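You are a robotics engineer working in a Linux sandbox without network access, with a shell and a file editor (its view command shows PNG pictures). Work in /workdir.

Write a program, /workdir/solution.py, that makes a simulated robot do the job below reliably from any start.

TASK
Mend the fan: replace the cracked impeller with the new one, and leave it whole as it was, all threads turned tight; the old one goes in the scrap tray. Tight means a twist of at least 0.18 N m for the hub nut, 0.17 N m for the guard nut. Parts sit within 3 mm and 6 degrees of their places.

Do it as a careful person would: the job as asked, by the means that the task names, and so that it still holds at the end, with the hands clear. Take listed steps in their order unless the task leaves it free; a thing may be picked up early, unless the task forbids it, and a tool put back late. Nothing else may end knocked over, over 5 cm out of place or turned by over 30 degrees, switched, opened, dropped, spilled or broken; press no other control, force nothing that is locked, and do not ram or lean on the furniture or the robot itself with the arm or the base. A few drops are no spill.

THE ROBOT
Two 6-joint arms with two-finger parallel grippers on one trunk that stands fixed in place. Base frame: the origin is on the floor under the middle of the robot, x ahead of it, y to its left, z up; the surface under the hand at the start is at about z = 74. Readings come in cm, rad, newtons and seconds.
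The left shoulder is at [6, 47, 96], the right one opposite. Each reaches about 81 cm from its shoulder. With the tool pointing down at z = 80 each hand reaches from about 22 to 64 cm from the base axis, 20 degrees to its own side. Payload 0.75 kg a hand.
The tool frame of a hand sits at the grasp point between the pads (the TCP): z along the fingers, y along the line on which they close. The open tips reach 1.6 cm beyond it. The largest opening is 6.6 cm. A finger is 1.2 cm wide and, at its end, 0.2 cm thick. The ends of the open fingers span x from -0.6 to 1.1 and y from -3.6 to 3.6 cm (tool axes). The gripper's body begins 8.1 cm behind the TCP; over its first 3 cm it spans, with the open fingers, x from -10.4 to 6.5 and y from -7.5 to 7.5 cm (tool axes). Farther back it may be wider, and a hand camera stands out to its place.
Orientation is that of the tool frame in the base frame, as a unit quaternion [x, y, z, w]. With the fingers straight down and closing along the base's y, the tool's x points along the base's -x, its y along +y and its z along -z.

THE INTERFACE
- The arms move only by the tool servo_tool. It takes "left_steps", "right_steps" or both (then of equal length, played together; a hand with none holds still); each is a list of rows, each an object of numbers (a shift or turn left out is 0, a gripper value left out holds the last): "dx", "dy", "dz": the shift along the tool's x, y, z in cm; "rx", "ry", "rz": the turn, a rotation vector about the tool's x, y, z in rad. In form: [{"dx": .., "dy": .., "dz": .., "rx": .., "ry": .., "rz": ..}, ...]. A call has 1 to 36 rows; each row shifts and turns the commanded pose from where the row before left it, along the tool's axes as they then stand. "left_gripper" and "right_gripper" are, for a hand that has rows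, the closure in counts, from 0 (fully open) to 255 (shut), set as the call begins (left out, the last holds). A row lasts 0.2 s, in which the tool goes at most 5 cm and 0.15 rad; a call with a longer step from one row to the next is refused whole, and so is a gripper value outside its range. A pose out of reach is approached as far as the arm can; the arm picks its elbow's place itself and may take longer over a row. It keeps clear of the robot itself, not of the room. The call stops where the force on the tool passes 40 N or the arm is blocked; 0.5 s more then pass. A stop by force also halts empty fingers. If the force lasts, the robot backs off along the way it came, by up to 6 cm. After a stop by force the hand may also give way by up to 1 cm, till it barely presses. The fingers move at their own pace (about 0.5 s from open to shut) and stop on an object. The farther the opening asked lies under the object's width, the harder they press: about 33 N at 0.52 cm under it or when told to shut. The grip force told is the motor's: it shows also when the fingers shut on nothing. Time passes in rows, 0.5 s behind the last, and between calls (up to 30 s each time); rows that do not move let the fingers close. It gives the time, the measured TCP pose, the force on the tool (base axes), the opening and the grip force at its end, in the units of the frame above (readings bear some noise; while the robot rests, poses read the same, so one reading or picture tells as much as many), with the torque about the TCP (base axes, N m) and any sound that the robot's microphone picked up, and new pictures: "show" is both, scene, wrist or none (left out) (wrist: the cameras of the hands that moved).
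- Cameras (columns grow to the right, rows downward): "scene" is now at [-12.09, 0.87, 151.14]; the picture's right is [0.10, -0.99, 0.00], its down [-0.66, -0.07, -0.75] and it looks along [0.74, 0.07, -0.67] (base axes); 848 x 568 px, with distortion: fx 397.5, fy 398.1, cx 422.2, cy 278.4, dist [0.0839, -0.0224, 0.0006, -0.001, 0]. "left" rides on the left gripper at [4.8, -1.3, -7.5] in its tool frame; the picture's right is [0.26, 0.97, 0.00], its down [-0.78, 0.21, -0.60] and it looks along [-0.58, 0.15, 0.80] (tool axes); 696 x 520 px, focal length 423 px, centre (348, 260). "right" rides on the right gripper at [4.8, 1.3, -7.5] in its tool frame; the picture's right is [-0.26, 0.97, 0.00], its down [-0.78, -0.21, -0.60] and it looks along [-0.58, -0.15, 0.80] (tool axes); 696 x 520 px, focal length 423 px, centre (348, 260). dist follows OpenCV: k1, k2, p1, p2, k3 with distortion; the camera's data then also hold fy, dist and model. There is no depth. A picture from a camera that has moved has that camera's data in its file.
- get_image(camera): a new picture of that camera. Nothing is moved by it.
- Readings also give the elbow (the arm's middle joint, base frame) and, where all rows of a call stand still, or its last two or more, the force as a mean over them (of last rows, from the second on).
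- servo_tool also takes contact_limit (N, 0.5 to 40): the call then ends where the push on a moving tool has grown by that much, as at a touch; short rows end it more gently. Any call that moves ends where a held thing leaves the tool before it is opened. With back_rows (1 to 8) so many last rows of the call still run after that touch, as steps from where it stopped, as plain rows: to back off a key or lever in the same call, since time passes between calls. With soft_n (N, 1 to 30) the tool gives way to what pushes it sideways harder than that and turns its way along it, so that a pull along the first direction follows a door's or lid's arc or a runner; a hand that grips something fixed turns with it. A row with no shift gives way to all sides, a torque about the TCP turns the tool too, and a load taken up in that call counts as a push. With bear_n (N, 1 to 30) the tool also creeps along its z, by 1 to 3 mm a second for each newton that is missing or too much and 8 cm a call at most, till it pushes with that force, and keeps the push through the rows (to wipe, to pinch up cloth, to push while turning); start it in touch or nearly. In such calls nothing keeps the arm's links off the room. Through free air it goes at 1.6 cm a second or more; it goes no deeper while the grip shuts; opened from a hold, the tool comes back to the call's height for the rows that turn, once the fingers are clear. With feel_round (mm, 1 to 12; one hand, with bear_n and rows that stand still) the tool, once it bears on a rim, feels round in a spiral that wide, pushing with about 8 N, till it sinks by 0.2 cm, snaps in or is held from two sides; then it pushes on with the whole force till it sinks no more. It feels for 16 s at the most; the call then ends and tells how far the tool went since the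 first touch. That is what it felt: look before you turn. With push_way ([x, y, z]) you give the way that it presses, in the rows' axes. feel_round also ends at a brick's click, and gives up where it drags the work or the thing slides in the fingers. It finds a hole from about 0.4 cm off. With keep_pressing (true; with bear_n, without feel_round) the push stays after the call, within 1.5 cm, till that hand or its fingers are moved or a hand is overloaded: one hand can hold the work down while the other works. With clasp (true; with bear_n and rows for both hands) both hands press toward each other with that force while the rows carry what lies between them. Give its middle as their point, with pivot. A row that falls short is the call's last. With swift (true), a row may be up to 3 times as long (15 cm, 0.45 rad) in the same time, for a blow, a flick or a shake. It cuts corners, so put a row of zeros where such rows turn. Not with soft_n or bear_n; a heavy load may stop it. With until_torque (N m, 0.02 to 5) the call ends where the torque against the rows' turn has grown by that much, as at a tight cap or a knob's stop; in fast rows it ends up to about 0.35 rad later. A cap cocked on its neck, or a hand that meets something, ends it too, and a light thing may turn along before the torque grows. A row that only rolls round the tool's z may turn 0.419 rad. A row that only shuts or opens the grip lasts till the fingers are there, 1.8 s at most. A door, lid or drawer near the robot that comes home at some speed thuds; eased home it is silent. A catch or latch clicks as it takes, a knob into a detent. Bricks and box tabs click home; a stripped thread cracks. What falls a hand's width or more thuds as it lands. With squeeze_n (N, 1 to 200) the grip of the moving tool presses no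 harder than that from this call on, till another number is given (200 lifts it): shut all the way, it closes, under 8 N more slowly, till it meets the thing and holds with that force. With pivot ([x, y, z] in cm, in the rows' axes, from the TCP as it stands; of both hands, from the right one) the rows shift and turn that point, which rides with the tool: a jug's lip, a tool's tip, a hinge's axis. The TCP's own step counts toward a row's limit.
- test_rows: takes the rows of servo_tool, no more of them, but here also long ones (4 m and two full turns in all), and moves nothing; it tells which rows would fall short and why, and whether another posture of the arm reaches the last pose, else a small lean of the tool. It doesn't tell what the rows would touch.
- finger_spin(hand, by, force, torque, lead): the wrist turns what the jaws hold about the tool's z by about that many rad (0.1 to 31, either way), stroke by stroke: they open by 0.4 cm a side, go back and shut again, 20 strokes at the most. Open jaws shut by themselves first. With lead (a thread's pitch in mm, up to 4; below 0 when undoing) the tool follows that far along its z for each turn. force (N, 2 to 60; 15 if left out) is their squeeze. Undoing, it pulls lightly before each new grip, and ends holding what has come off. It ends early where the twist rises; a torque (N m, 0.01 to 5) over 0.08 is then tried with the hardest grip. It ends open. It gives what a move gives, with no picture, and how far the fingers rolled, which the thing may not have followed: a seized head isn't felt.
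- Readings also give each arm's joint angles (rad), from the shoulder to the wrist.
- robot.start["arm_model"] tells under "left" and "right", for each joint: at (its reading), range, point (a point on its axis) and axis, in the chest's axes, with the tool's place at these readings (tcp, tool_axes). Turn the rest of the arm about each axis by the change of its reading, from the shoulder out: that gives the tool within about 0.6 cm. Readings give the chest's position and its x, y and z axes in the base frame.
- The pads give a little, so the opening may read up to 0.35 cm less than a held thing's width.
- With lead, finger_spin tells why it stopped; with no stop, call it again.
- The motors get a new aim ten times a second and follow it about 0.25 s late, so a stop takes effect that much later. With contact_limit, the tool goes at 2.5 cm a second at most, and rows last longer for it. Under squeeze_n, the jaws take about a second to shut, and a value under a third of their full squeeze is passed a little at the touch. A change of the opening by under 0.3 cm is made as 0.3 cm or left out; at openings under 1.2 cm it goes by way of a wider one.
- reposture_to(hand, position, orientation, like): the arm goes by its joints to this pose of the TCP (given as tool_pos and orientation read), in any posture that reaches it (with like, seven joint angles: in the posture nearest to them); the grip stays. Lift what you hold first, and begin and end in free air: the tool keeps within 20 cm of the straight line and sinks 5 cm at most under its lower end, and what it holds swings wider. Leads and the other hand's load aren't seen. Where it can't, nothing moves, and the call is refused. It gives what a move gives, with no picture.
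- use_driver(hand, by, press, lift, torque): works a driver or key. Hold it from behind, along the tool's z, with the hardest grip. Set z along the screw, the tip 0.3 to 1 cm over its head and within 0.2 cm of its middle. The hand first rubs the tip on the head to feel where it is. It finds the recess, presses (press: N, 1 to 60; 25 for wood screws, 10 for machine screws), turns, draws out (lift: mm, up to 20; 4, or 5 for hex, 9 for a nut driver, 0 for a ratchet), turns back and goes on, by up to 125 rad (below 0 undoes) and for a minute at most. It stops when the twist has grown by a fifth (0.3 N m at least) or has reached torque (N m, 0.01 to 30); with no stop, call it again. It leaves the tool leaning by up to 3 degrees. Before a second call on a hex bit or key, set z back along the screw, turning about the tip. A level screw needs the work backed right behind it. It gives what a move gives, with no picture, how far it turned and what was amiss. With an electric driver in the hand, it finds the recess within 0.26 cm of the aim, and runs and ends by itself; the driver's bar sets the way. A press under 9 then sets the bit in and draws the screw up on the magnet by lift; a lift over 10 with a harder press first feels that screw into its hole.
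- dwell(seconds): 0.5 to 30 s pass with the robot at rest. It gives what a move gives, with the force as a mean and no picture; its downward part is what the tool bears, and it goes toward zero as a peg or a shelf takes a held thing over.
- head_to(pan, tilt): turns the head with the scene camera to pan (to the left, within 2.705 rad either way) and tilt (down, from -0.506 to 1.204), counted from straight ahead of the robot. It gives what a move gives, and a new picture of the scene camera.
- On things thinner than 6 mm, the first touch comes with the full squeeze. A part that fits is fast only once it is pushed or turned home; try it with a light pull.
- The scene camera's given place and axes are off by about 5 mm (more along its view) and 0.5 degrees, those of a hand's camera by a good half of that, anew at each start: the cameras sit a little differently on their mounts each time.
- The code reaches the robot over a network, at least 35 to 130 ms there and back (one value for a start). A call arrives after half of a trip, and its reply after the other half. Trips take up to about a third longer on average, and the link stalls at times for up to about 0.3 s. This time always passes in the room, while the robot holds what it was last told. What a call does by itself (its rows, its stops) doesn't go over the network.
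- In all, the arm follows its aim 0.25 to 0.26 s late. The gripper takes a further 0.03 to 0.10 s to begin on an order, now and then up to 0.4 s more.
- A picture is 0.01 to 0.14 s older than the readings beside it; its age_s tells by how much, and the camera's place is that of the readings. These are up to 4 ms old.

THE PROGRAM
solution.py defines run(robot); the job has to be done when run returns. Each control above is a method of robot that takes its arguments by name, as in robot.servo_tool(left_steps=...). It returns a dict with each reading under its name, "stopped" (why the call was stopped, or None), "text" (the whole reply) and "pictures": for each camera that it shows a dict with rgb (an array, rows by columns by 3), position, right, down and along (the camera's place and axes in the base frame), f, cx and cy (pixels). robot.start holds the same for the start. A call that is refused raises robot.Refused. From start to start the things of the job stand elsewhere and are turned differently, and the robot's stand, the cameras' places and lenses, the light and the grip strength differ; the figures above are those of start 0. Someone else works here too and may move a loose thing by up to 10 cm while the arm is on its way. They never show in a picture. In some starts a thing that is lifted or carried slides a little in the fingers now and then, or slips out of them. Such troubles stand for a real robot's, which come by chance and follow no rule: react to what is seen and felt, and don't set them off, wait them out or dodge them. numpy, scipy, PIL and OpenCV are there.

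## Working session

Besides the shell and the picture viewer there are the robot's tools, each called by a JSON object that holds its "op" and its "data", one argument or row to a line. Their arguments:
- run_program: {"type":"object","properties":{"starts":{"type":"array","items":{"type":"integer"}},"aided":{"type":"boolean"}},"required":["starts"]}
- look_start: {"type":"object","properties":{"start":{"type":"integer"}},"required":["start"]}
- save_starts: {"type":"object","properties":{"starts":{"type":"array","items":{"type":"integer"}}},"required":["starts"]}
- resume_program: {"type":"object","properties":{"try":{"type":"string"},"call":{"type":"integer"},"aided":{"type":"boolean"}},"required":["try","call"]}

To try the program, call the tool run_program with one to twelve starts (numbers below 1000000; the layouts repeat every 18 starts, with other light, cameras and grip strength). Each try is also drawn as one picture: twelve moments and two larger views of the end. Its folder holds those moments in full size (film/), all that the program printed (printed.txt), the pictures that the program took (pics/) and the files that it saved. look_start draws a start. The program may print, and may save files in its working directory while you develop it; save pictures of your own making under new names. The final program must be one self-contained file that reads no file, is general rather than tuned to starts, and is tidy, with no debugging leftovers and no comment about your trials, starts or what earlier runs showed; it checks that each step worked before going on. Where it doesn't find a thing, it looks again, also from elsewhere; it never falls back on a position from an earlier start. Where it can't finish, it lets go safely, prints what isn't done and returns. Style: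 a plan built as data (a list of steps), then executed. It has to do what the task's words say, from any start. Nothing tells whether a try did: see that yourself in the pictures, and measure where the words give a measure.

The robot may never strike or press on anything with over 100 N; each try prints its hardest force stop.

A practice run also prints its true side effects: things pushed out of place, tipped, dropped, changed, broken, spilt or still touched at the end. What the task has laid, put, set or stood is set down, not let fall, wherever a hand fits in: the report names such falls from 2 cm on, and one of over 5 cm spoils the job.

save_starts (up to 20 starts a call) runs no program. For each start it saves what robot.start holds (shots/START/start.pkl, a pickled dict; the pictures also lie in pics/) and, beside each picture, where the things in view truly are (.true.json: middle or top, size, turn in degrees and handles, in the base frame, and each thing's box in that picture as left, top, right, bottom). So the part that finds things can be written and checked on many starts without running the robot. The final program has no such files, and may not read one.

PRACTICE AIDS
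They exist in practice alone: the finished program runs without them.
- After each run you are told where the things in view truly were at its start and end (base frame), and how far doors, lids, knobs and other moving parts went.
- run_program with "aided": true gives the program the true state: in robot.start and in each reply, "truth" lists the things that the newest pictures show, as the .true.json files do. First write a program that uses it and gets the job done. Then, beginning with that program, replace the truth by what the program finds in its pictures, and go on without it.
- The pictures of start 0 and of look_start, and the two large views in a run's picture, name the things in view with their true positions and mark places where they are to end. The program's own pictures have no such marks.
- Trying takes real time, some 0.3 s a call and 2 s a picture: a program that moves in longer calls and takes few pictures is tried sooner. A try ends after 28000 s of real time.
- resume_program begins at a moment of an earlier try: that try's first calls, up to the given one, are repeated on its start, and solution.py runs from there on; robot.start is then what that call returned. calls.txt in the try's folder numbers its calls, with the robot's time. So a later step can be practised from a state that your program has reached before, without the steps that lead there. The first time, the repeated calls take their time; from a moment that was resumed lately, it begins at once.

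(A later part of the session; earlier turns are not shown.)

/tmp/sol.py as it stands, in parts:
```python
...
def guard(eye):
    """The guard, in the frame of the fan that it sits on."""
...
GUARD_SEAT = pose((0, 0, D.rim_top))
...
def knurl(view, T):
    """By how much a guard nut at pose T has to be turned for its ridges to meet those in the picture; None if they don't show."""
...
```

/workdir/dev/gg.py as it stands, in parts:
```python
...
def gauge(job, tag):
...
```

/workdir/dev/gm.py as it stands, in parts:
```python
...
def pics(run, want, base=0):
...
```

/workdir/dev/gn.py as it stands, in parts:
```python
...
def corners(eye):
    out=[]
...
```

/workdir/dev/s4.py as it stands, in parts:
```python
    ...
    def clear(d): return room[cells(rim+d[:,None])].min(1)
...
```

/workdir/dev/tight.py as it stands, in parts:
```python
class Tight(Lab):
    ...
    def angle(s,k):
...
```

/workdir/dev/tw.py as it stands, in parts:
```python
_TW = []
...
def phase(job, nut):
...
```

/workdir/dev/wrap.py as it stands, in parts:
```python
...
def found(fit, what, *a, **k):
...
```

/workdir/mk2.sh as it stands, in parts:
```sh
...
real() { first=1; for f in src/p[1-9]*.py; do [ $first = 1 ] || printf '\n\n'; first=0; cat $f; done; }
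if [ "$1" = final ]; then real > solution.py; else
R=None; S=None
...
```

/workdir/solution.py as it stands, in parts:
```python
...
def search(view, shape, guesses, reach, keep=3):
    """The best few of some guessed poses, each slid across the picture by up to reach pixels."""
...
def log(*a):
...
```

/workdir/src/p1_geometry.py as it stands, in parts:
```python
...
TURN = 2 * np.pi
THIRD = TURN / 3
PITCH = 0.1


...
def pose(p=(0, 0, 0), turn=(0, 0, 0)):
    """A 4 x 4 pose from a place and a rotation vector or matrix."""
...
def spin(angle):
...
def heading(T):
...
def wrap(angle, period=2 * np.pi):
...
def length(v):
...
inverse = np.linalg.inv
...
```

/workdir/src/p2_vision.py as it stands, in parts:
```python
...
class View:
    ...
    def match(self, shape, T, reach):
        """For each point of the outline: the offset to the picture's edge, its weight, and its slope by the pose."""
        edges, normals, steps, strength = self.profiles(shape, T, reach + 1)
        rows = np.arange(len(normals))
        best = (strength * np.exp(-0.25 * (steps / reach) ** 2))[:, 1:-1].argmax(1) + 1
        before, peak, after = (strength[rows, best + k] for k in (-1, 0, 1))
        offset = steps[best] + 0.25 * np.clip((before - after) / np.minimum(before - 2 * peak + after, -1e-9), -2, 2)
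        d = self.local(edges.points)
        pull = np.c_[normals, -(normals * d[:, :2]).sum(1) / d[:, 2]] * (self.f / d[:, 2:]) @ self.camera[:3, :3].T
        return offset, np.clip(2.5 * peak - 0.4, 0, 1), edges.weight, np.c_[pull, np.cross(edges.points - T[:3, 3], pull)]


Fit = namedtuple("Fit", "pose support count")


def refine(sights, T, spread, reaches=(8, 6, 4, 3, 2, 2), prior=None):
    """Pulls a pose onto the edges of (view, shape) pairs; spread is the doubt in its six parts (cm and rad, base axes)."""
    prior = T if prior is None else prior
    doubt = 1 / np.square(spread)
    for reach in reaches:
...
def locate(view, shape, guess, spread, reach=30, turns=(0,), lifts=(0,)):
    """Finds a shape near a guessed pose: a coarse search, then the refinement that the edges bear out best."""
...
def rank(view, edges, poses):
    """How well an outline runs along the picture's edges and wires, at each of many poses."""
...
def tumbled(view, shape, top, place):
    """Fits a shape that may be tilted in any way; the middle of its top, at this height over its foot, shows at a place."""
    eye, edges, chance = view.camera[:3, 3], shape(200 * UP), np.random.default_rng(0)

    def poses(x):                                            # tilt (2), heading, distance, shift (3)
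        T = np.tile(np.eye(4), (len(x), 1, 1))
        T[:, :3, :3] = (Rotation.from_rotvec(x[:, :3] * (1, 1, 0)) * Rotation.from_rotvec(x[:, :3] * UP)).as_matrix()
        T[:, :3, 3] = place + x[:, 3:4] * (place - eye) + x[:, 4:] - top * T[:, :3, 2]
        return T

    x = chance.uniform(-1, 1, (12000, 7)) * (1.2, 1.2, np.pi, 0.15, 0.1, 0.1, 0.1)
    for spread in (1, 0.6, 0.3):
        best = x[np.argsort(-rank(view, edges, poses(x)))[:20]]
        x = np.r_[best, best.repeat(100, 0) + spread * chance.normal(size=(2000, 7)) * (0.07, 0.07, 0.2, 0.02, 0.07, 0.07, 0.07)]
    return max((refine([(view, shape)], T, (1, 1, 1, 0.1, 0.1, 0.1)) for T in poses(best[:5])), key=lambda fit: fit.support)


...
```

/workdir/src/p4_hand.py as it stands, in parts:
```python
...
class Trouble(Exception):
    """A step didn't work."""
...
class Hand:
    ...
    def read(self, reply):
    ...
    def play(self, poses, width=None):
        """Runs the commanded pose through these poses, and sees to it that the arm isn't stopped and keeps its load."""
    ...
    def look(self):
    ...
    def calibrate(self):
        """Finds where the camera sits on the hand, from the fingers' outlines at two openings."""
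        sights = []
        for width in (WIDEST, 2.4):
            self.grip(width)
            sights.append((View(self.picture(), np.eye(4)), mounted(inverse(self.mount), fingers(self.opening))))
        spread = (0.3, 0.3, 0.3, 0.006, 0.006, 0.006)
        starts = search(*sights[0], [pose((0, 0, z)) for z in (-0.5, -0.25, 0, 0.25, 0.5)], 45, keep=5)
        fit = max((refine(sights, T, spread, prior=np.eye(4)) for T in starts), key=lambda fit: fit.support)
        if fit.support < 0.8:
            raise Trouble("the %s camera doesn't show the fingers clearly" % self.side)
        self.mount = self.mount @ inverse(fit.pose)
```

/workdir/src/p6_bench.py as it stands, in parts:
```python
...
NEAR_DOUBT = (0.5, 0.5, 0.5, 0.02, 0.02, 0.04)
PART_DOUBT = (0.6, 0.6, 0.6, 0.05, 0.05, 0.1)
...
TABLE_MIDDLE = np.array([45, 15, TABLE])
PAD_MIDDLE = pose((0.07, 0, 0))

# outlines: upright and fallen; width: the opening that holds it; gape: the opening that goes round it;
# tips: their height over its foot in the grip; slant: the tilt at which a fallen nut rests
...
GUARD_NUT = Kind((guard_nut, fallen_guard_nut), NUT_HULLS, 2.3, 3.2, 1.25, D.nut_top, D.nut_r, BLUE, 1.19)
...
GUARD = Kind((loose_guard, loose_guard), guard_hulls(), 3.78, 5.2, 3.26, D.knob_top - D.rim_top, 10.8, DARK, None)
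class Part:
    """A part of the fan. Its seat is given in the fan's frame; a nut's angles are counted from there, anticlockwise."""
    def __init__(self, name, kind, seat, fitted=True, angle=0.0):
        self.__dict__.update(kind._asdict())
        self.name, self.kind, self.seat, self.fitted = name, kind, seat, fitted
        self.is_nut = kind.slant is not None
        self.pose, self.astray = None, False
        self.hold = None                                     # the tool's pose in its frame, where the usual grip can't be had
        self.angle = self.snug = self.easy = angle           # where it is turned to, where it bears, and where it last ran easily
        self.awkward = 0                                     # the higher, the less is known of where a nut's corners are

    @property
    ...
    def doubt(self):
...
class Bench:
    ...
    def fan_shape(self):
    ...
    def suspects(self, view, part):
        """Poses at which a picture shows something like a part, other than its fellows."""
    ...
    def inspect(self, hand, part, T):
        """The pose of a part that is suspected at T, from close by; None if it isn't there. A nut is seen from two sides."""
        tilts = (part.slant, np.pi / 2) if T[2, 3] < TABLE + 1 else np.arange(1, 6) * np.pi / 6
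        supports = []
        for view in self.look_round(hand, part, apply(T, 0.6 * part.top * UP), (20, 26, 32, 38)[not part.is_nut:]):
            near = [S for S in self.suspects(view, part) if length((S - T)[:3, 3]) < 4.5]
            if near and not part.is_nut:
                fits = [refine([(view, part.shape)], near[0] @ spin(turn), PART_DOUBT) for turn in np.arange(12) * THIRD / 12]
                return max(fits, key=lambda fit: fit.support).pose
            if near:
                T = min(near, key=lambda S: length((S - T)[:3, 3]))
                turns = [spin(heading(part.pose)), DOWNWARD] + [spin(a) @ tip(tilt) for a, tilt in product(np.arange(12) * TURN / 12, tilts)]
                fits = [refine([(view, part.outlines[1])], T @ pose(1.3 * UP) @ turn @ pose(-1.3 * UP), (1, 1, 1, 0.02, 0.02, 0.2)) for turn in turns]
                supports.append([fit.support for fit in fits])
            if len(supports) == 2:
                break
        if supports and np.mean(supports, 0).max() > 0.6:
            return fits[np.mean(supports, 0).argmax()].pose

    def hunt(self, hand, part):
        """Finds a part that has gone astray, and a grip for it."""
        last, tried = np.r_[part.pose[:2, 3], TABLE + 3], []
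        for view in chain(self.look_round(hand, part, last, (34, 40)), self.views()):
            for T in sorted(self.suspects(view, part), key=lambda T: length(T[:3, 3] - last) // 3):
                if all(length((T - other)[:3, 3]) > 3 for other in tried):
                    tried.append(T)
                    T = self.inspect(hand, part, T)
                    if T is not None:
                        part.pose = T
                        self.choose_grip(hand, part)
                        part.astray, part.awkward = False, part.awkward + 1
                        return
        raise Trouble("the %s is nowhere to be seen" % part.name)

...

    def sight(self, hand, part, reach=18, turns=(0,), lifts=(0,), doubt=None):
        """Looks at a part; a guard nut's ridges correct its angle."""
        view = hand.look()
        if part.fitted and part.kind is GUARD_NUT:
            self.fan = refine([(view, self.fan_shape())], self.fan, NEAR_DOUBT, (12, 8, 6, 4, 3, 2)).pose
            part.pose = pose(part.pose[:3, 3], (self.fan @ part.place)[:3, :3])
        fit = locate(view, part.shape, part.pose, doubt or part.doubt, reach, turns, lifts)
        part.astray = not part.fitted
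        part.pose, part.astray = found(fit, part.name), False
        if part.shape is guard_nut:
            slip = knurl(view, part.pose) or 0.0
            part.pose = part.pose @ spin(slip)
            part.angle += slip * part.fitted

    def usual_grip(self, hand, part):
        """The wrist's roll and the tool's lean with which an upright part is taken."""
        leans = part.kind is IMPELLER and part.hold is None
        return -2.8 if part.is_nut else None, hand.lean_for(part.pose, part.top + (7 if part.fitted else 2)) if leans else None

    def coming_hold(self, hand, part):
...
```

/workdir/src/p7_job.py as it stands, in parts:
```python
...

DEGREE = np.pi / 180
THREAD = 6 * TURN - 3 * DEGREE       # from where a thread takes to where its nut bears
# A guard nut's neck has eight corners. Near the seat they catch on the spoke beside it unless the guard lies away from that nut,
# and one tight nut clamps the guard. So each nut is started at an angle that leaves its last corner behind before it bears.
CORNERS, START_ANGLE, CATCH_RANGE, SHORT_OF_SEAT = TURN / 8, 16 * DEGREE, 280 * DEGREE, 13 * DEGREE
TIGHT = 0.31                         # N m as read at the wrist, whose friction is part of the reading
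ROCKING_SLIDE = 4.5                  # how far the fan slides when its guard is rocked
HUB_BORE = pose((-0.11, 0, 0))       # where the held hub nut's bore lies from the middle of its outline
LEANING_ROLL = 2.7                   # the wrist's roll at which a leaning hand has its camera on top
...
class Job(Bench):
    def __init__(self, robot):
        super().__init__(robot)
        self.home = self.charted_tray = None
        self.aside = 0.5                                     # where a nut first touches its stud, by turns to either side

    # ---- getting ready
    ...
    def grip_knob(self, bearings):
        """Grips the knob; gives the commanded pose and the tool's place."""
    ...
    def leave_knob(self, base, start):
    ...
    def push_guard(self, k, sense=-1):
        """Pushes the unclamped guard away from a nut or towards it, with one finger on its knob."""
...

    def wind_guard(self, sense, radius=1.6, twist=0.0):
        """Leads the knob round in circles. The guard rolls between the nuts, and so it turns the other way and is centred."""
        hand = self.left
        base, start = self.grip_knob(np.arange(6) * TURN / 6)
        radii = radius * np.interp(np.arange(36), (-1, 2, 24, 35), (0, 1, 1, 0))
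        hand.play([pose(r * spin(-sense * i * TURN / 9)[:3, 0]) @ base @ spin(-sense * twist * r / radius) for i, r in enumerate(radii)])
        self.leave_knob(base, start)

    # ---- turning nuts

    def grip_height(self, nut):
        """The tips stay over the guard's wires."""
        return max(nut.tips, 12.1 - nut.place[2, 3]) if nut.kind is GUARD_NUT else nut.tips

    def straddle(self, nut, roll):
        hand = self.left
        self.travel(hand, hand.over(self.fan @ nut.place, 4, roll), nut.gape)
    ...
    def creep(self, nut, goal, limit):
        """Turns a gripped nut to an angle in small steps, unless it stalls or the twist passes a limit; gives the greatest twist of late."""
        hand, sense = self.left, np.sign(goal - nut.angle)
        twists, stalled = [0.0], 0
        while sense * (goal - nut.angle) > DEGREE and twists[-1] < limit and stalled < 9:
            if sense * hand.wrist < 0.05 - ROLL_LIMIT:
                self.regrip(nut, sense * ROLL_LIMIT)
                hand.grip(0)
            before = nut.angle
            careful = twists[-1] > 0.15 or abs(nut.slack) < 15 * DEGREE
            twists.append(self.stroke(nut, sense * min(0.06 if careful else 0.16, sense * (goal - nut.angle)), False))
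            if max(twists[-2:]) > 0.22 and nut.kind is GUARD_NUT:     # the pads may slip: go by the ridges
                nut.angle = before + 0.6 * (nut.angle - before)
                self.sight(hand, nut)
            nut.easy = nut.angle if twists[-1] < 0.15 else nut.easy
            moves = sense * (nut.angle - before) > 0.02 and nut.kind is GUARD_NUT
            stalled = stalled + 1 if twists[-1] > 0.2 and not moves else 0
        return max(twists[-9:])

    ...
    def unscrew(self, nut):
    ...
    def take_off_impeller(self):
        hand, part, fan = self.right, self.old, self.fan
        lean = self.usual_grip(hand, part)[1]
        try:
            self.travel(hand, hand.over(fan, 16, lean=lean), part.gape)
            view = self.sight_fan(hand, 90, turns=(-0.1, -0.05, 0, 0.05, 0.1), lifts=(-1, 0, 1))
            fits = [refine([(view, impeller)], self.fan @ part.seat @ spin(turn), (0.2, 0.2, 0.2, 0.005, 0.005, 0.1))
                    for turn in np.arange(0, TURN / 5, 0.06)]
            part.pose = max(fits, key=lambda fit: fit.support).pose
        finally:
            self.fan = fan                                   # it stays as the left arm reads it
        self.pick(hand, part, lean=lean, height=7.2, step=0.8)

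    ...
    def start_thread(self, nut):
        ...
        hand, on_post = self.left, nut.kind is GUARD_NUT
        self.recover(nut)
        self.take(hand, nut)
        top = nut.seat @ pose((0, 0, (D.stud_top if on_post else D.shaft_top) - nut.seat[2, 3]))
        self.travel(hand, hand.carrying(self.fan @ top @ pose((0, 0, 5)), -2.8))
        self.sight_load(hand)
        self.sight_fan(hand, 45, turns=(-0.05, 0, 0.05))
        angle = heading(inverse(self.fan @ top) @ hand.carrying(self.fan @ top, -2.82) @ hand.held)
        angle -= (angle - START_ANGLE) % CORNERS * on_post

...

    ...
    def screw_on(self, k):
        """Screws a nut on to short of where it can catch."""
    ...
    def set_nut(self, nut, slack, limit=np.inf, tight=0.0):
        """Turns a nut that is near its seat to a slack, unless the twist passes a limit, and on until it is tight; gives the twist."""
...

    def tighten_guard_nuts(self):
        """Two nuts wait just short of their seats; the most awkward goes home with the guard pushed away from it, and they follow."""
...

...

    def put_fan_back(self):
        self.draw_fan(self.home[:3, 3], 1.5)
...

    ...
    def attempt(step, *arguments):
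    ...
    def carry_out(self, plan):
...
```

```bash
cd /workdir && awk '/#40[5-9] |#41[0-9] |#42[0-9] |#43[0-9] /' runs/054_start35/log.txt | cut -c9-230 | sed 's/  */ /g' | grep -v "travel\|settle" | head -n 32; python3 dev/pv.py 054_start35 412-418 -c 0,520,0,696 -n 3 -s 0.66
```

```text
#406 pull L 2.80 0.40 15 [-0.07 -0. 1. ] = False p [35.68 14.11 90.63] F [ 1.3 -0.4 -3. ] w 3.81
#407 sight_load L = sup 0.70 n250 held [-0.23 0.02 5.02]@180 tilt 6.3 w 3.81
#407 = True
#407 park guard 
#407 take L guard 
#407 set_down L guard 
#407 hover L guard 
#407 parking_spot guard () = [39.12 64.08 73.84]@0
#407 handy_turn L guard [39.12 64.08 73.84]@0 [-0.23 0.02 5.02]@180 -0.28 = (0,0.87)
#408 REPLY stopped in row 9 (left hand): the held thing left the tool; the commanded pose is now the measured one ['stopped in row 9 (left hand): the held thing left the tool; the commanded pose is now the measur
#408 back_off False 
#410 find_fan L 
#412 sight_fan L 72 turns=(-0.08,0,0.08) lifts=(-1,0,1) = sup 0.95 n188 [38.28 14.13 73.45]@-33 tilt 4.7 true [36.1, 14.7] y-29.0 t0
#412 ==== STEP 11 take off the guard
#412 take_off_guard 
#412 park guard 
#412 take L guard 
#412 hunt L guard 
#414 suspects . guard = ([36.61 28.85 78.58]@-121)
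#414 inspect L guard [36.61 28.85 78.58]@-121 
#416 suspects . guard = ([37.29 27.96 79.11]@1)
#416 = [37.29 27.96 79.11]@1 axis [0.06 0.6 0.8 ]
#416 choose_grip L guard 
#416 = [37.29 27.96 79.11]@1 true [37.7, 29.8, 80.5] y-77.0 t39 axis [0.06 0.6 0.8 ] hold (array([-0., 0., -1.]), array([-0.06, -0.6 , -0.8 ]))
#416 = [37.29 27.96 79.11]@1 true [37.7, 29.8, 80.5] y-77.0 t39 axis [0.06 0.6 0.8 ] hold (array([-0., 0., -1.]), array([-0.06, -0.6 , -0.8 ]))
#418 !! fit guard sup 0.21 n415 [35.75 28.68 77.98]@-4
#418 !! sight Trouble("the guard doesn't show where it should be") 
#418 back_off False 
#420 find_fan L 
#422 sight_fan L 72 turns=(-0.08,0,0.08) lifts=(-1,0,1) = sup 0.93 n187 [38.27 14.34 73.4 ]@-33 tilt 4.7 true [36.1, 14.7] y-29.0 t0
#422 ==== STEP 11 take off the guard
#422 take_off_guard 
```

View /workdir/v/a.png

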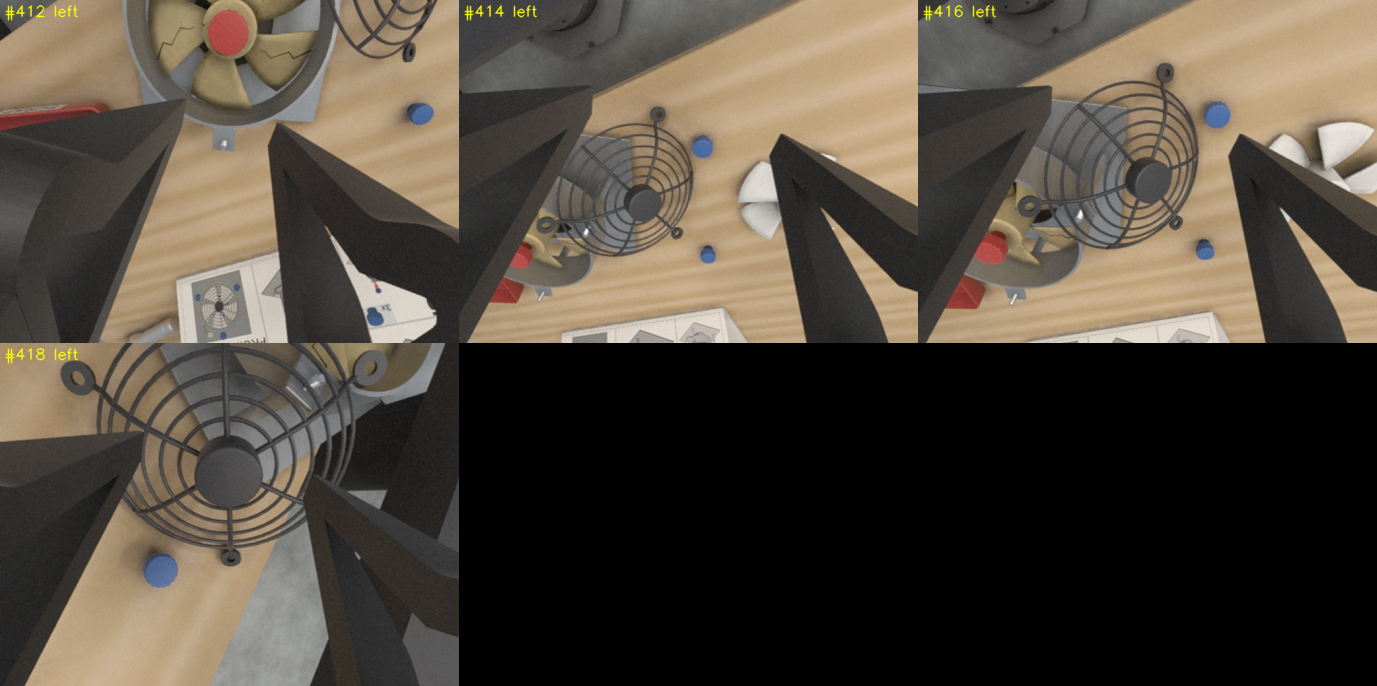

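```bash
cd /workdir && cp -r src src_056 && python3 - <<'E'
import re
p='src/p6_bench.py'; s=open(p).read()
old=s[s.index("    def sight(self, hand, part, reach=18"):s.index("    def usual_grip")]
new='''    def sight(self, hand, part, reach=18, turns=(0,), lifts=(0,), doubt=None):
        """Looks at a part, with no reach if it is gripped; a guard nut's ridges correct its angle."""
        view = hand.look()
        if part.fitted and part.kind is GUARD_NUT:
            self.fan = refine([(view, self.fan_shape())], self.fan, NEAR_DOUBT, (12, 8, 6, 4, 3, 2)).pose
            part.pose = pose(part.pose[:3, 3], (self.fan @ part.place)[:3, :3])
        fit = locate(view, part.shape, part.pose, doubt or part.doubt, reach, turns, lifts)
        for T in self.suspects(view, part) if fit.support < 0.5 and not (part.is_nut or part.fitted) else ():
            if length((T - part.pose)[:3, 3]) < 6:
                T = T @ spin(-heading(inverse(part.pose) @ T))
                fit = best([fit] + [refine([(view, part.shape)], T @ spin(turn), PART_DOUBT) for turn in np.arange(-3, 4) * 0.1])
        part.astray = not part.fitted
        part.pose, part.astray = found(fit, part.name, 0.5 if reach else 0.3), False
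        if part.shape is guard_nut:
            slip = knurl(view, part.pose) or 0.0
            part.pose = part.pose @ spin(slip)
            part.angle += slip * part.fitted

'''
s=s.replace(old,new)
s=s.replace('''                fits = [refine([(view, part.shape)], near[0] @ spin(turn), PART_DOUBT) for turn in np.arange(12) * THIRD / 12]
                return max(fits, key=lambda fit: fit.support).pose
''','''                return best(refine([(view, part.shape)], near[0] @ spin(turn), PART_DOUBT) for turn in np.arange(12) * THIRD / 12).pose
''')
s=s.replace("        self.awkward = 0                                     # the higher, the less is known of where a nut's corners are\n",
"        self.corner = 0.0                                    # an angle at which a guard nut has a corner towards its spoke, if known\n"
"        self.wait = SHORT_OF_SEAT                            # the slack at which it waits for the others\n")
s=s.replace("part.astray, part.awkward = False, part.awkward + 1","part.astray, part.corner = False, None")
s=s.replace("PAD_MIDDLE = pose((0.07, 0, 0))\n","PAD_MIDDLE = pose((0.07, 0, 0))\nSHORT_OF_SEAT = 15 * DEGREE\n")
open(p,'w').write(s)

p='src/p1_geometry.py'; s=open(p).read()
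s=s.replace("THIRD = TURN / 3\n","THIRD = TURN / 3\nDEGREE = TURN / 360\n"); open(p,'w').write(s)

p='src/p2_vision.py'; s=open(p).read()
s=s.replace('''Fit = namedtuple("Fit", "pose support count")

''','''Fit = namedtuple("Fit", "pose support count")


def best(fits):
    return max(fits, key=lambda fit: fit.support)

''')
s=s.replace("return max((refine([(view, shape)], T, (1, 1, 1, 0.1, 0.1, 0.1)) for T in poses(best[:5])), key=lambda fit: fit.support)",
 "return best(refine([(view, shape)], T, (1, 1, 1, 0.1, 0.1, 0.1)) for T in poses(good[:5]))")
s=s.replace('''        best = x[np.argsort(-rank(view, edges, poses(x)))[:20]]
        x = np.r_[best, best.repeat(100, 0)''','''        good = x[np.argsort(-rank(view, edges, poses(x)))[:20]]
        x = np.r_[good, good.repeat(100, 0)''')
s=s.replace('''        best = (strength * np.exp(-0.25 * (steps / reach) ** 2))[:, 1:-1].argmax(1) + 1
        before, peak, after = (strength[rows, best + k] for k in (-1, 0, 1))
        offset = steps[best]''','''        index = (strength * np.exp(-0.25 * (steps / reach) ** 2))[:, 1:-1].argmax(1) + 1
        before, peak, after = (strength[rows, index + k] for k in (-1, 0, 1))
        offset = steps[index]''')
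open(p,'w').write(s)

p='src/p4_hand.py'; s=open(p).read()
s=s.replace("fit = max((refine(sights, T, spread, prior=np.eye(4)) for T in starts), key=lambda fit: fit.support)","fit = best(refine(sights, T, spread, prior=np.eye(4)) for T in starts)")
open(p,'w').write(s)

p='src/p7_job.py'; s=open(p).read()
old=s[s.index("DEGREE = np.pi / 180"):s.index("TIGHT = 0.31")]
s=s.replace(old,'''THREAD = 6 * TURN - 3 * DEGREE       # from where a thread takes to where its nut bears
# A guard nut's neck has eight corners. Near the seat they jam on the spoke beside it unless the guard lies away from that nut,
# and one seated nut clamps the guard. So each nut is started at such an angle that it has its last corner behind it
# a little short of the seat, and there it waits until the guard has been centred between all three.
CORNERS, START_ANGLE, CATCH_RANGE = TURN / 8, 18 * DEGREE, 280 * DEGREE
SEAT_TWIST, SEAT_RISE = 0.15, 0.63   # N m as read where a nut bears, and more for each rad beyond
''')
s=s.replace('''        self.home = self.charted_tray = None
''','''        self.home = self.charted_tray = None
        self.jams = 0
''')
old=s[s.index("    def wind_guard"):s.index("    # ---- turning nuts")]
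s=s.replace(old,'''    def wind_guard(self, sense):
        """Twists the knob and leads it round in circles the other way: the guard rolls between the nuts until it bears on all three."""
        hand, rows = self.left, np.arange(36)
        base, start = self.grip_knob(np.arange(6) * TURN / 6)
        radii, twists = np.interp(rows, (-1, 2, 22, 35), (0, 1.4, 1.4, 0)), np.interp(rows, (-1, 2, 35), (0, 0.08, 0.16))
        hand.play([pose(radii[i] * spin(-sense * i * TURN / 9)[:3, 0]) @ base @ spin(-sense * twists[i]) for i in rows])
        self.leave_knob(hand.aim, start)

''')
s=s.replace("careful = twists[-1] > 0.15 or abs(nut.slack) < 15 * DEGREE","careful = twists[-1] > 0.15 or abs(nut.slack) < 15 * DEGREE or limit < 0.3")
s=s.replace('''                nut.angle = before + 0.6 * (nut.angle - before)
                self.sight(hand, nut)''','''                nut.angle = before + 0.6 * (nut.angle - before)
                self.sight(hand, nut, 0)''')
s=s.replace('''            fits = [refine([(view, impeller)], self.fan @ part.seat @ spin(turn), (0.2, 0.2, 0.2, 0.005, 0.005, 0.1))
                    for turn in np.arange(0, TURN / 5, 0.06)]
            part.pose = max(fits, key=lambda fit: fit.support).pose''','''            part.pose = best(refine([(view, impeller)], self.fan @ part.seat @ spin(turn), (0.2, 0.2, 0.2, 0.005, 0.005, 0.1))
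                             for turn in np.arange(0, TURN / 5, 0.06)).pose''')
s=s.replace("angle -= (angle - START_ANGLE) % CORNERS * on_post","angle -= (angle - START_ANGLE - (nut.corner or 0)) % CORNERS * on_post")
old=s[s.index("    def tighten_guard_nuts"):s.index("    def put_fan_back")]
s=s.replace(old,'''    def unclamp_guard(self):
        for nut in sorted(self.nuts, key=lambda nut: nut.wait):
            if nut.slack < nut.wait - 1.5 * DEGREE:
                self.set_nut(nut, nut.wait, 0.4 + (nut.slack < 0))

    def raise_guard_nuts(self):
        """Turns the nuts back to where they can't jam."""
        self.unclamp_guard()
        if sum(nut.slack < CORNERS for nut in self.nuts) > 1:
            self.wind_guard(-1)
        for k, nut in reversed(list(enumerate(self.nuts))):
            if nut.slack < CATCH_RANGE - 10 * DEGREE:
                self.push_guard(k)
                self.set_nut(nut, CATCH_RANGE)
                if nut.slack < CATCH_RANGE - 10 * DEGREE:
                    self.jammed(nut, -1)

    def feel_corners(self, k):
        """Has a neighbour clamp the guard close to a nut; the height at which this then jams tells how far off its corner is."""
        nut, clamp = self.nuts[k], self.nuts[k - 1]
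        self.push_guard(k, 1)
        twist = self.set_nut(clamp, -TURN, 0.2)
        snug = clamp.angle + (twist - SEAT_TWIST) / SEAT_RISE
        clamp.snug = snug if abs(snug - clamp.snug) > 6 * DEGREE else clamp.snug
        if self.set_nut(nut, TURN / 3, 0.24) < 0.24:
            raise Trouble("the corners of a guard nut can't be felt")
        corner = nut.angle - np.clip((240 * DEGREE - nut.slack) / 6.5, 0, 11 * DEGREE)
        self.set_nut(nut, CATCH_RANGE)
        self.set_nut(clamp, CATCH_RANGE)
        nut.corner, nut.wait = corner, SHORT_OF_SEAT + DEGREE

    def order_corners(self):
        """Feels for the corners of any nut that has lost count of them, and starts it anew on its thread if they lie wrong."""
        for k, nut in enumerate(self.nuts):
            if not nut.fitted:
                self.screw_on(k)
        for k, nut in enumerate(self.nuts):
            if nut.corner is None:
                self.raise_guard_nuts()
                self.feel_corners(k)
        for k, nut in enumerate(self.nuts):
            if abs(wrap(nut.snug + THREAD - nut.corner - START_ANGLE, CORNERS)) > 4.5 * DEGREE:
                self.raise_guard_nuts()
                self.unscrew(nut)
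                self.screw_on(k)
                return self.order_corners()

    def tighten_guard_nuts(self):
        self.order_corners()
        self.unclamp_guard()
        for k, nut in enumerate(self.nuts):
            if nut.slack > nut.wait + 4 * DEGREE:
                self.push_guard(k)
                self.set_nut(nut, nut.wait, 0.45)
                if nut.slack > nut.wait + 4 * DEGREE:
                    self.jammed(nut, 1)
        self.wind_guard(1)
        short = [nut for nut in self.nuts if not self.drive_home(nut)]
        for nut in short:
            nut.wait = min(nut.wait + 2.5 * DEGREE, SHORT_OF_SEAT + 6 * DEGREE)
        if short:
            self.count_jam()

    def drive_home(self, nut):
        """Tells whether the twist came from the seat: there it comes where it is due, or gently, and on a corner at once."""
        twist = self.set_nut(nut, -14 * DEGREE, 0.45, TIGHT - 0.02)
        due, gentle = -24 * DEGREE < nut.slack < -9.5 * DEGREE, nut.easy - nut.angle > 12 * DEGREE
        if gentle and not due:
            nut.snug = nut.easy
        return twist > TIGHT - 0.05 and (due or gentle)

    def jammed(self, nut, sense):
        """Frees a nut from a corner. If the guard didn't give way, a waiting nut may have clamped it, or it sat wedged."""
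        self.set_nut(nut, nut.slack + sense * 12 * DEGREE)
        for other in self.nuts:
            if other is not nut and other.slack < CORNERS and (nut.slack > 2 * CORNERS or sense < 0):
                other.wait = min(other.wait + 2 * DEGREE, SHORT_OF_SEAT + 6 * DEGREE)
        self.unclamp_guard()
        self.wind_guard(-1)
        self.count_jam()

    def count_jam(self):
        self.jams += 1
        for nut in self.nuts if self.jams == 3 else ():
            nut.corner = None
        raise Trouble("a guard nut jammed")

''')
open(p,'w').write(s)
E
grep -n "awkward\|key=lambda fit: fit.support" src/*.py dev/wrap.py dev/mock.py; cat dev/mock.py | head -n 80
```

```text
src/p2_vision.py:143:    return max(fits, key=lambda fit: fit.support)
src/p5_survey.py:59:    return max(fits, key=lambda fit: fit.support).pose if fits else None
"""runs the plan on a kinematic dummy with vision stubbed: finds Python errors and reach problems"""
import sys,time; sys.path.insert(0,'/workdir/dev')
from replay import *
from scipy.spatial.transform import Rotation as Ro
def go(start,verbose=False,hook=None):
    G=module();pose,inverse,Fit=G['pose'],G['inverse'],G['Fit']
    st=pickle.load(open('/workdir/shots/%d/start.pkl'%start,'rb'))
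    class Mock:
        class Refused(Exception): pass
        n=0;truth=None;start=st;t=0.0
        def __init__(s):
            s.state=dict(st);s.h={k:G['Hand'](s,k) for k in('left','right')};s.gape={};s.worst=0
        def note(s,*a):pass
        def servo_tool(s,**kw):
            s.n+=1;side='left' if 'left_steps' in kw else 'right';h=s.h[side];T=h.tool
            for r in kw[side+'_steps']:
                v=np.array([r[k] for k in('dx','dy','dz','rx','ry','rz')]);assert np.linalg.norm(v[:3])<=5 and (np.linalg.norm(v[3:])<=0.15 or (np.linalg.norm(v[3:5])<1e-6 and abs(v[5])<=.419)),v
                T=T@pose(v[:3],v[3:]);s.t+=.2
                try:q=h.solve(T)
                except Exception: G['log']('UNREACHABLE',T[:3,3]);print('unreachable',T[:3,3]);q=h.joints
                if abs(q[4])<0.2 or np.abs(q-h.joints).max()>0.8: print('  jump/singular',side,T[:3,3].round(),q.round(2));G['log']('JUMP')
                h.joints=q
            h.tool=T;S=s.state;s.t+=.6
            S[side+'_joint angles']=list(np.insert(h.joints,2,0));S[side+'_tool_pos']=T[:3,3];S[side+'_orientation']=Ro.from_matrix(T[:3,:3]).as_quat()
            S[side+'_wrist_force']=[0,0,0];S[side+'_torque']=[0,0,0]
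            if side+'_gripper' in kw:
                w=6.6*(1-kw[side+'_gripper']/255)
                if w>0:s.gape[side]=w
                else:
                    f=sys._getframe(1)
                    while not any(k in f.f_locals for k in('nut','part')) and f.f_code.co_name not in('grip_knob','rock_guard'):f=f.f_back
                    p=f.f_locals.get('nut') or f.f_locals.get('part');w=p.width if p else 3.78
                S[side+'_opening']=w
            return dict(S,stopped=None,time_s=s.t,text='')
        def get_image(s,camera): s.n+=1;return st
        def head_to(s,**k): s.n+=1;return st
    S=G['_S'];S['robot']=robot=Mock();S['f']=sys.stdout if verbose else open('/tmp/mock%d.log'%start,'w')
    S['job']=job=G['Job'](robot);H=G['Hand'];J=G['Job']
    real=G['refine'];scene=G['undistorted'](st['pictures']['scene']);fan=G['spot_fan'](scene);tr=G['spot_tray'](scene)
    G['refine']=lambda s,T,*a,**k:Fit(T,.9,200);G['locate']=lambda v,s,T,*a,**k:Fit(T,.9,200);G['knurl']=lambda *a:0.0
    G['spot_fan']=lambda v:fan if job.fan is None else job.fan;G['spot_tray']=lambda v:tr
    H.calibrate=lambda s:None
    class Ch(G['Chart']):
        def __init__(s,v,h=0.0):
            super().__init__(v,h)
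            if v.camera[2,3]<140:s.wood=s.seen
    G['Chart']=Ch
    def lower(s,depth,step,force,down=-G['UP']):
        name=sys._getframe(1).f_code.co_name;z=(s.tool@s.held)[2,3]
        goal={'set_down':job.fan[2,3],'scrap_impeller':job.tray[2,3]+.4,'push_home':(job.fan@s.load.seat)[2,3],'feel_for':z-depth}.get(name,z-.45)
        s.shift((0,0,goal-z));return True
    def pull(s,height,step,force,up=G['UP']):
        if sys._getframe(1).f_code.co_name=='start_thread':return True
        s.shift(height*up);return False
    H.lower,H.pull=lower,pull;stroke=J.stroke
    def stroke2(s,nut,by,shut=True):
        stroke(s,nut,by,shut);return 0.055+(by<0)*max(0,8-np.degrees(nut.slack))*.011
    J.stroke=stroke2
    for h in (job.left,job.right):pass
    t=time.process_time();plan=G['PLAN']
    if hook: hook(G,job)
    for i,(text,step,*a) in enumerate(plan):
        G['log']('==== STEP',i,text)
        try:getattr(job,step.__name__)(*a)
        except Exception as e:
            import traceback;print(start,'step',i,repr(e));print(traceback.format_exc()[-500:]);break
    print('start',start,'t %.0f calls %d cpu %.0f'%(robot.t,robot.n,time.process_time()-t),'tall %.0f'%(job.tall.sum()/16),[tuple(p.pose[:2,3].round()) for p in job.parts[5:6]])
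    return G,job
if __name__=='__main__':
    for s in sys.argv[1:]: go(int(s))
```

```bash
cd /workdir && python3 - <<'E'
import re,glob,numpy as np
for f in sorted(glob.glob('runs/05[4-7]_*/log.txt')):
    src=open(f.replace('log.txt','solution.py')).read()
    out=[];on=False
    for l in open(f):
        if 'start_thread guard nut' in l: on=True
        m=re.search(r'stroke  guard nut(\d).*ang (\S+) slack (\S+)',l)
        if m and on: out.append((int(m[2])-int(m[3])-3)%45); on=False
    print(f[5:16],out,end=';  ')
E
grep -n "START" runs/054_start20/solution.py | tail -n 3 | cut -c1-160; sed -n 55,60p src/p5_survey.py
```

```text
054_start20 [];  054_start23 [];  054_start26 [];  054_start27 [];  054_start28 [];  054_start29 [];  054_start31 [];  054_start32 [];  054_start33 [];  054_start34 [];  054_start35 [];  054_start36 [];  055_start31 [];  056_start31 [];  057_start31 [];  1788:        angle -= (angle - START_ANGLE) % CORNERS * on_post
2078:    global START_ANGLE, SHORT_OF_SEAT
2083:    START_ANGLE, SHORT_OF_SEAT = a * DEGREE, s * DEGREE
        if all(abs(length(a - b) - D.post_r * 3 ** 0.5) < 1.5 for a, b in combinations(trio, 2)):
            turn = np.angle(sum(complex(*(nut - middle)) ** 3 for nut in trio)) / 3
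            fits += [refine([(view, plate)], pose(np.r_[middle, TABLE]) @ spin(turn + k * THIRD), (1, 1, 0.01, 0.001, 0.001, 0.04), (4, 3, 2, 2))
                     for k in range(3)]
    return max(fits, key=lambda fit: fit.support).pose if fits else None
```

```bash
cd /workdir && sed -i 's/    return max(fits, key=lambda fit: fit.support).pose if fits else None/    return best(fits).pose if fits else None/' src/p5_survey.py && python3 - <<'E'
import re,glob,numpy as np
for f in sorted(glob.glob('runs/05[4-7]_*/log.txt')):
    out=[];on=False
    for l in open(f):
        if re.search('start_thread +guard nut',l): on=True
        m=re.search(r'stroke  guard nut(\d).*ang (\S+) slack (\S+)',l)
        if m and on: out.append((int(m[2])-int(m[3])-3)%45); on=False
    print(f[5:16],out,end=';  ')
E
sed -n 2078,2086p runs/054_start20/solution.py | cut -c1-170; grep -A22 "start_thread" runs/057_start31/log.txt | head -n 34 | cut -c9-170 | sed 's/  */ /g' | tail -n 12
```

```text
054_start20 [23, 23, 23];  054_start23 [25, 25, 25];  054_start26 [27, 27, 27];  054_start27 [25, 25, 25];  054_start28 [25, 25, 25];  054_start29 [23, 23, 23];  054_start31 [25, 25, 26];  054_start32 [27, 27, 27];  054_start33 [23, 23, 23];  054_start34 [25, 25, 26];  054_start35 [];  054_start36 [25, 25, 25];  055_start31 [19, 19, 19];  056_start31 [16, 15, 17];  057_start31 [21, 19, 20];      global START_ANGLE, SHORT_OF_SEAT
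    import re
    n = int(re.search(r'start(\d+)', os.getcwd())[1]) if re.search(r'start(\d+)', os.getcwd()) else 0
    order = [20, 23, 26, 27, 29, 31, 32, 28, 33, 34, 35, 36]
    a, s = [(23, 11), (25, 9), (27, 8), (25, 12)][order.index(n) % 4 if n in order else 1]
    START_ANGLE, SHORT_OF_SEAT = a * DEGREE, s * DEGREE
    print('variant', n, a, s)
    job.carry_out(plan)
#988 sight_load L = sup 0.96 n25 held [ 0.03 -0. 3.43]@-116 tilt 1.7 w 2.28

#1053 start_thread guard nut1 
#1053 recover guard nut1 
#1053 take L guard nut1 
#1054 travel L [35.9 22.71 93.46]@-60 93.41 None = p [36.27 22.81 93.29] F [ 1.5 -1.8 -0.5] w 2.28
#1055 sight_load L = sup 0.96 n26 held [-0.24 0.05 3.37]@-103 tilt 2.3 w 2.28
#1055 sight_fan L 45 turns=(-0.05,0,0.05) = sup 0.71 n171 [33.87 13.63 73.54]@-43 tilt 2.0 true [34.4, 12.7] y-40.0 t0
#1058 poise L [35.97 22.44 92.08]@-96 0.15 = miss [0.01 0.03 0.09] lag [-0.44 -0.42 -0.92]
#1059 sight_fan L 18 (0.50,0.50,0.50,0.02,0.02,0.04) = sup 0.73 n90 [33.9 13.52 73.61]@-43 tilt 1.6 true [34.4, 12.7] y-40.0 t0
#1062 poise L [36.19 22.59 89.17]@-96 = miss [-0.01 -0.12 0.13] lag [-0.37 -0.47 -0.85]
#1063 sight_load L = sup 0.86 n24 held [-0.21 0.05 3.36]@-103 tilt 1.8 w 2.28
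```

```bash
cd /workdir && python3 - <<'E'
p='src/p7_job.py'; s=open(p).read()
old=s[s.index("    def unclamp_guard"):s.index("    def put_fan_back")]
s=s.replace(old,'''    def drive_home(self, nut):
        """Tells whether the twist came from the seat: there it comes where it is due, or gently, and on a corner at once."""
        twist = self.set_nut(nut, -14 * DEGREE, 0.45, TIGHT)
        due, gentle = -24 * DEGREE < nut.slack < -9.5 * DEGREE, nut.easy - nut.angle > 12 * DEGREE
        if gentle and abs(nut.easy - DEGREE - nut.snug) > 8 * DEGREE:
            nut.snug = nut.easy - DEGREE
            return twist > TIGHT - 0.05
        return twist > TIGHT - 0.05 and due

    def unclamp_guard(self):
        for nut in sorted(self.nuts, key=lambda nut: nut.wait):
            if nut.slack < nut.wait - 1.5 * DEGREE:
                self.set_nut(nut, nut.wait)

    def jammed(self, nut, back):
        """Frees a nut from a corner. As the guard didn't give way, it sat wedged, or a waiting nut clamped it."""
        self.set_nut(nut, max(nut.slack + back, nut.wait))
        for other in self.nuts:
            if other is not nut and other.slack < CORNERS and (nut.slack > 2 * CORNERS or back < 0):
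                other.wait = min(other.wait + 2 * DEGREE, LONGEST_WAIT)
        self.unclamp_guard()
        self.wind_guard(-1)
        self.count_jam()

    def count_jam(self):
        self.jams += 1
        for nut in self.nuts:
            nut.counted = nut.counted and self.jams != 3
        raise Trouble("a guard nut jammed")

    def raise_guard_nuts(self):
        """Turns the nuts back to where they can't jam."""
        self.unclamp_guard()
        if all(nut.slack < CORNERS for nut in self.nuts):
            self.wind_guard(-1)
        for k, nut in reversed(list(enumerate(self.nuts))):
            if nut.slack < CATCH_RANGE - 10 * DEGREE:
                self.push_guard(k)
                self.set_nut(nut, CATCH_RANGE)
                if nut.slack < CATCH_RANGE - 10 * DEGREE:
                    self.jammed(nut, -12 * DEGREE)

    def feel_corners(self, k):
        """Has a neighbour clamp the guard close to a nut; the height at which this then jams tells how far off its corner is."""
        nut, clamp = self.nuts[k], self.nuts[k - 1]
        self.raise_guard_nuts()
        self.push_guard(k, 1)
        if not self.drive_home(clamp) or self.set_nut(nut, THIRD, 0.24) < 0.24:
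            raise Trouble("the corners of a guard nut can't be felt")
        error = wrap(nut.angle - np.clip((240 * DEGREE - nut.slack) / 6.5, 0, 11 * DEGREE) - nut.corner, CORNERS)
        self.set_nut(nut, CATCH_RANGE)
        self.set_nut(clamp, CATCH_RANGE)
        nut.corner += error * (abs(error) > 4 * DEGREE)
        nut.counted, nut.wait = True, SHORT_OF_SEAT + DEGREE

    def order_corners(self):
        """Feels for the corners of any nut that has lost count of them, and starts it anew on its thread if they lie wrong."""
        for k, nut in list(enumerate(self.nuts)) * 3:
            if not nut.fitted:
                self.screw_on(k)
            if not nut.counted and all(other.fitted for other in self.nuts):
                self.feel_corners(k)
            if nut.counted and abs(wrap(nut.snug + THREAD - nut.corner - START_ANGLE, CORNERS)) > 4 * DEGREE:
                self.raise_guard_nuts()
                self.unscrew(nut)
                self.screw_on(k)

    def tighten_guard_nuts(self):
        self.order_corners()
        self.unclamp_guard()
        for k, nut in enumerate(self.nuts):
            if nut.slack > nut.wait + 4 * DEGREE:
                self.push_guard(k)
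                self.set_nut(nut, nut.wait, 0.45)
                if nut.slack > nut.wait + 4 * DEGREE:
                    self.jammed(nut, 12 * DEGREE)
        self.wind_guard(1)
        short = [nut for nut in self.nuts if not self.drive_home(nut)]
        for nut in short:
            nut.wait = min(nut.wait + 2.5 * DEGREE, LONGEST_WAIT)
        if short:
            self.count_jam()

''')
s=s.replace("(nut.corner or 0)","nut.corner")
s=s.replace("SEAT_TWIST, SEAT_RISE = 0.15, 0.63   # N m as read where a nut bears, and more for each rad beyond\n","")
s=s.replace("CORNERS, START_ANGLE, CATCH_RANGE = TURN / 8, 18 * DEGREE, 280 * DEGREE","CORNERS, START_ANGLE, CATCH_RANGE, LONGEST_WAIT = TURN / 8, 18 * DEGREE, 280 * DEGREE, 21 * DEGREE")
open(p,'w').write(s)
p='src/p6_bench.py'; s=open(p).read()
s=s.replace("        self.corner = 0.0                                    # an angle at which a guard nut has a corner towards its spoke, if known\n",
"        self.corner, self.counted = 0.0, True                # where a guard nut has a corner towards its spoke, and whether that is sure\n")
s=s.replace("part.astray, part.corner = False, None","part.astray = part.counted = False")
open(p,'w').write(s)
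E
cat > dev/xd.py <<'E'
_set = Job.set_nut
def _set2(self, nut, slack, limit=np.inf, tight=0.0):
    _TW.clear(); t = _set(self, nut, slack, limit, tight)
    if nut in self.nuts: print('n%d[%s]%.0f/%s' % (self.nuts.index(nut), ' '.join('%.0f:%.0f' % (s, 100 * w) for s, w in _TW if w > 0.2 and (s < -8 or s > 5)), np.degrees(nut.slack), phase(self, nut)), end=' ')
    return t
Job.set_nut = _set2
_wind = Job.wind_guard
def _wind2(self, sense):
    gauge(self, 'before'); _wind(self, sense); gauge(self, 'wind%+d' % sense); print('W%+d' % sense, end=' ')
Job.wind_guard = _wind2
def experiment(job, plan):
    for k in (0, 1):
        c = job.nuts[k].corner; job.feel_corners(k); print('corner %.1f' % np.degrees(job.nuts[k].corner)); job.nuts[k].corner = c; job.nuts[k].wait = SHORT_OF_SEAT
    for cycle in range(2):
        job.carry_out(plan[:1]); gauge(job, 'home')
        if cycle == 0:
            for _ in range(2):
                if job.attempt(job.raise_guard_nuts): break
            print()
            job.feel_corners(2); print('corner %.1f' % np.degrees(job.nuts[2].corner)); job.nuts[2].corner = 0; job.nuts[2].wait = SHORT_OF_SEAT
E
./mk2.sh && python3 dev/mock.py 0 2>&1 | tail -n 8; cat > /tmp/t35.py <<'E'
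import sys; sys.path.insert(0,'/workdir/dev')
from gm import *
import time
n,tag,v=next(pics('054_start35',lambda n,t:n==418))
class H: look=lambda s:v
b=Bench.__new__(Bench); g=Part('guard',GUARD,GUARD_SEAT,False); b.parts=[g]; b.new=None
R=Rotation.align_vectors([[0.06,0.6,0.8]],[[0,0,1]])[0].as_matrix()
for a in (0,0.3,-0.3):
    g.pose=pose([37.29,27.96,79.11],R)@spin(a); g.hold=np.eye(4); t=time.time()
    try: b.sight(H(),g,75,(-.1,0,.1),(-1,0,1),(1,1,1)+g.doubt[3:]); print(g.pose[:3,3],g.pose[:3,2],np.degrees(heading(g.pose)),refine([(v,g.shape)],g.pose,PART_DOUBT).support,time.time()-t)
    except Trouble as e: print(e)
E
python3 /tmp/t35.py
```

```text
start 0 t 1234 calls 925 cpu 17 tall 2718 [(np.float64(44.0), np.float64(-22.0))]
[35.977 29.534 77.284] [0.043 0.564 0.824] 2.4356201069792247 0.8048506714237857 1.0994794368743896
[35.975 29.534 77.278] [0.043 0.564 0.825] 2.430767830795046 0.8061446741177133 7.837803602218628
[35.975 29.534 77.278] [0.043 0.564 0.825] 2.4307678307951885 0.8061446741177133 7.96699857711792
```

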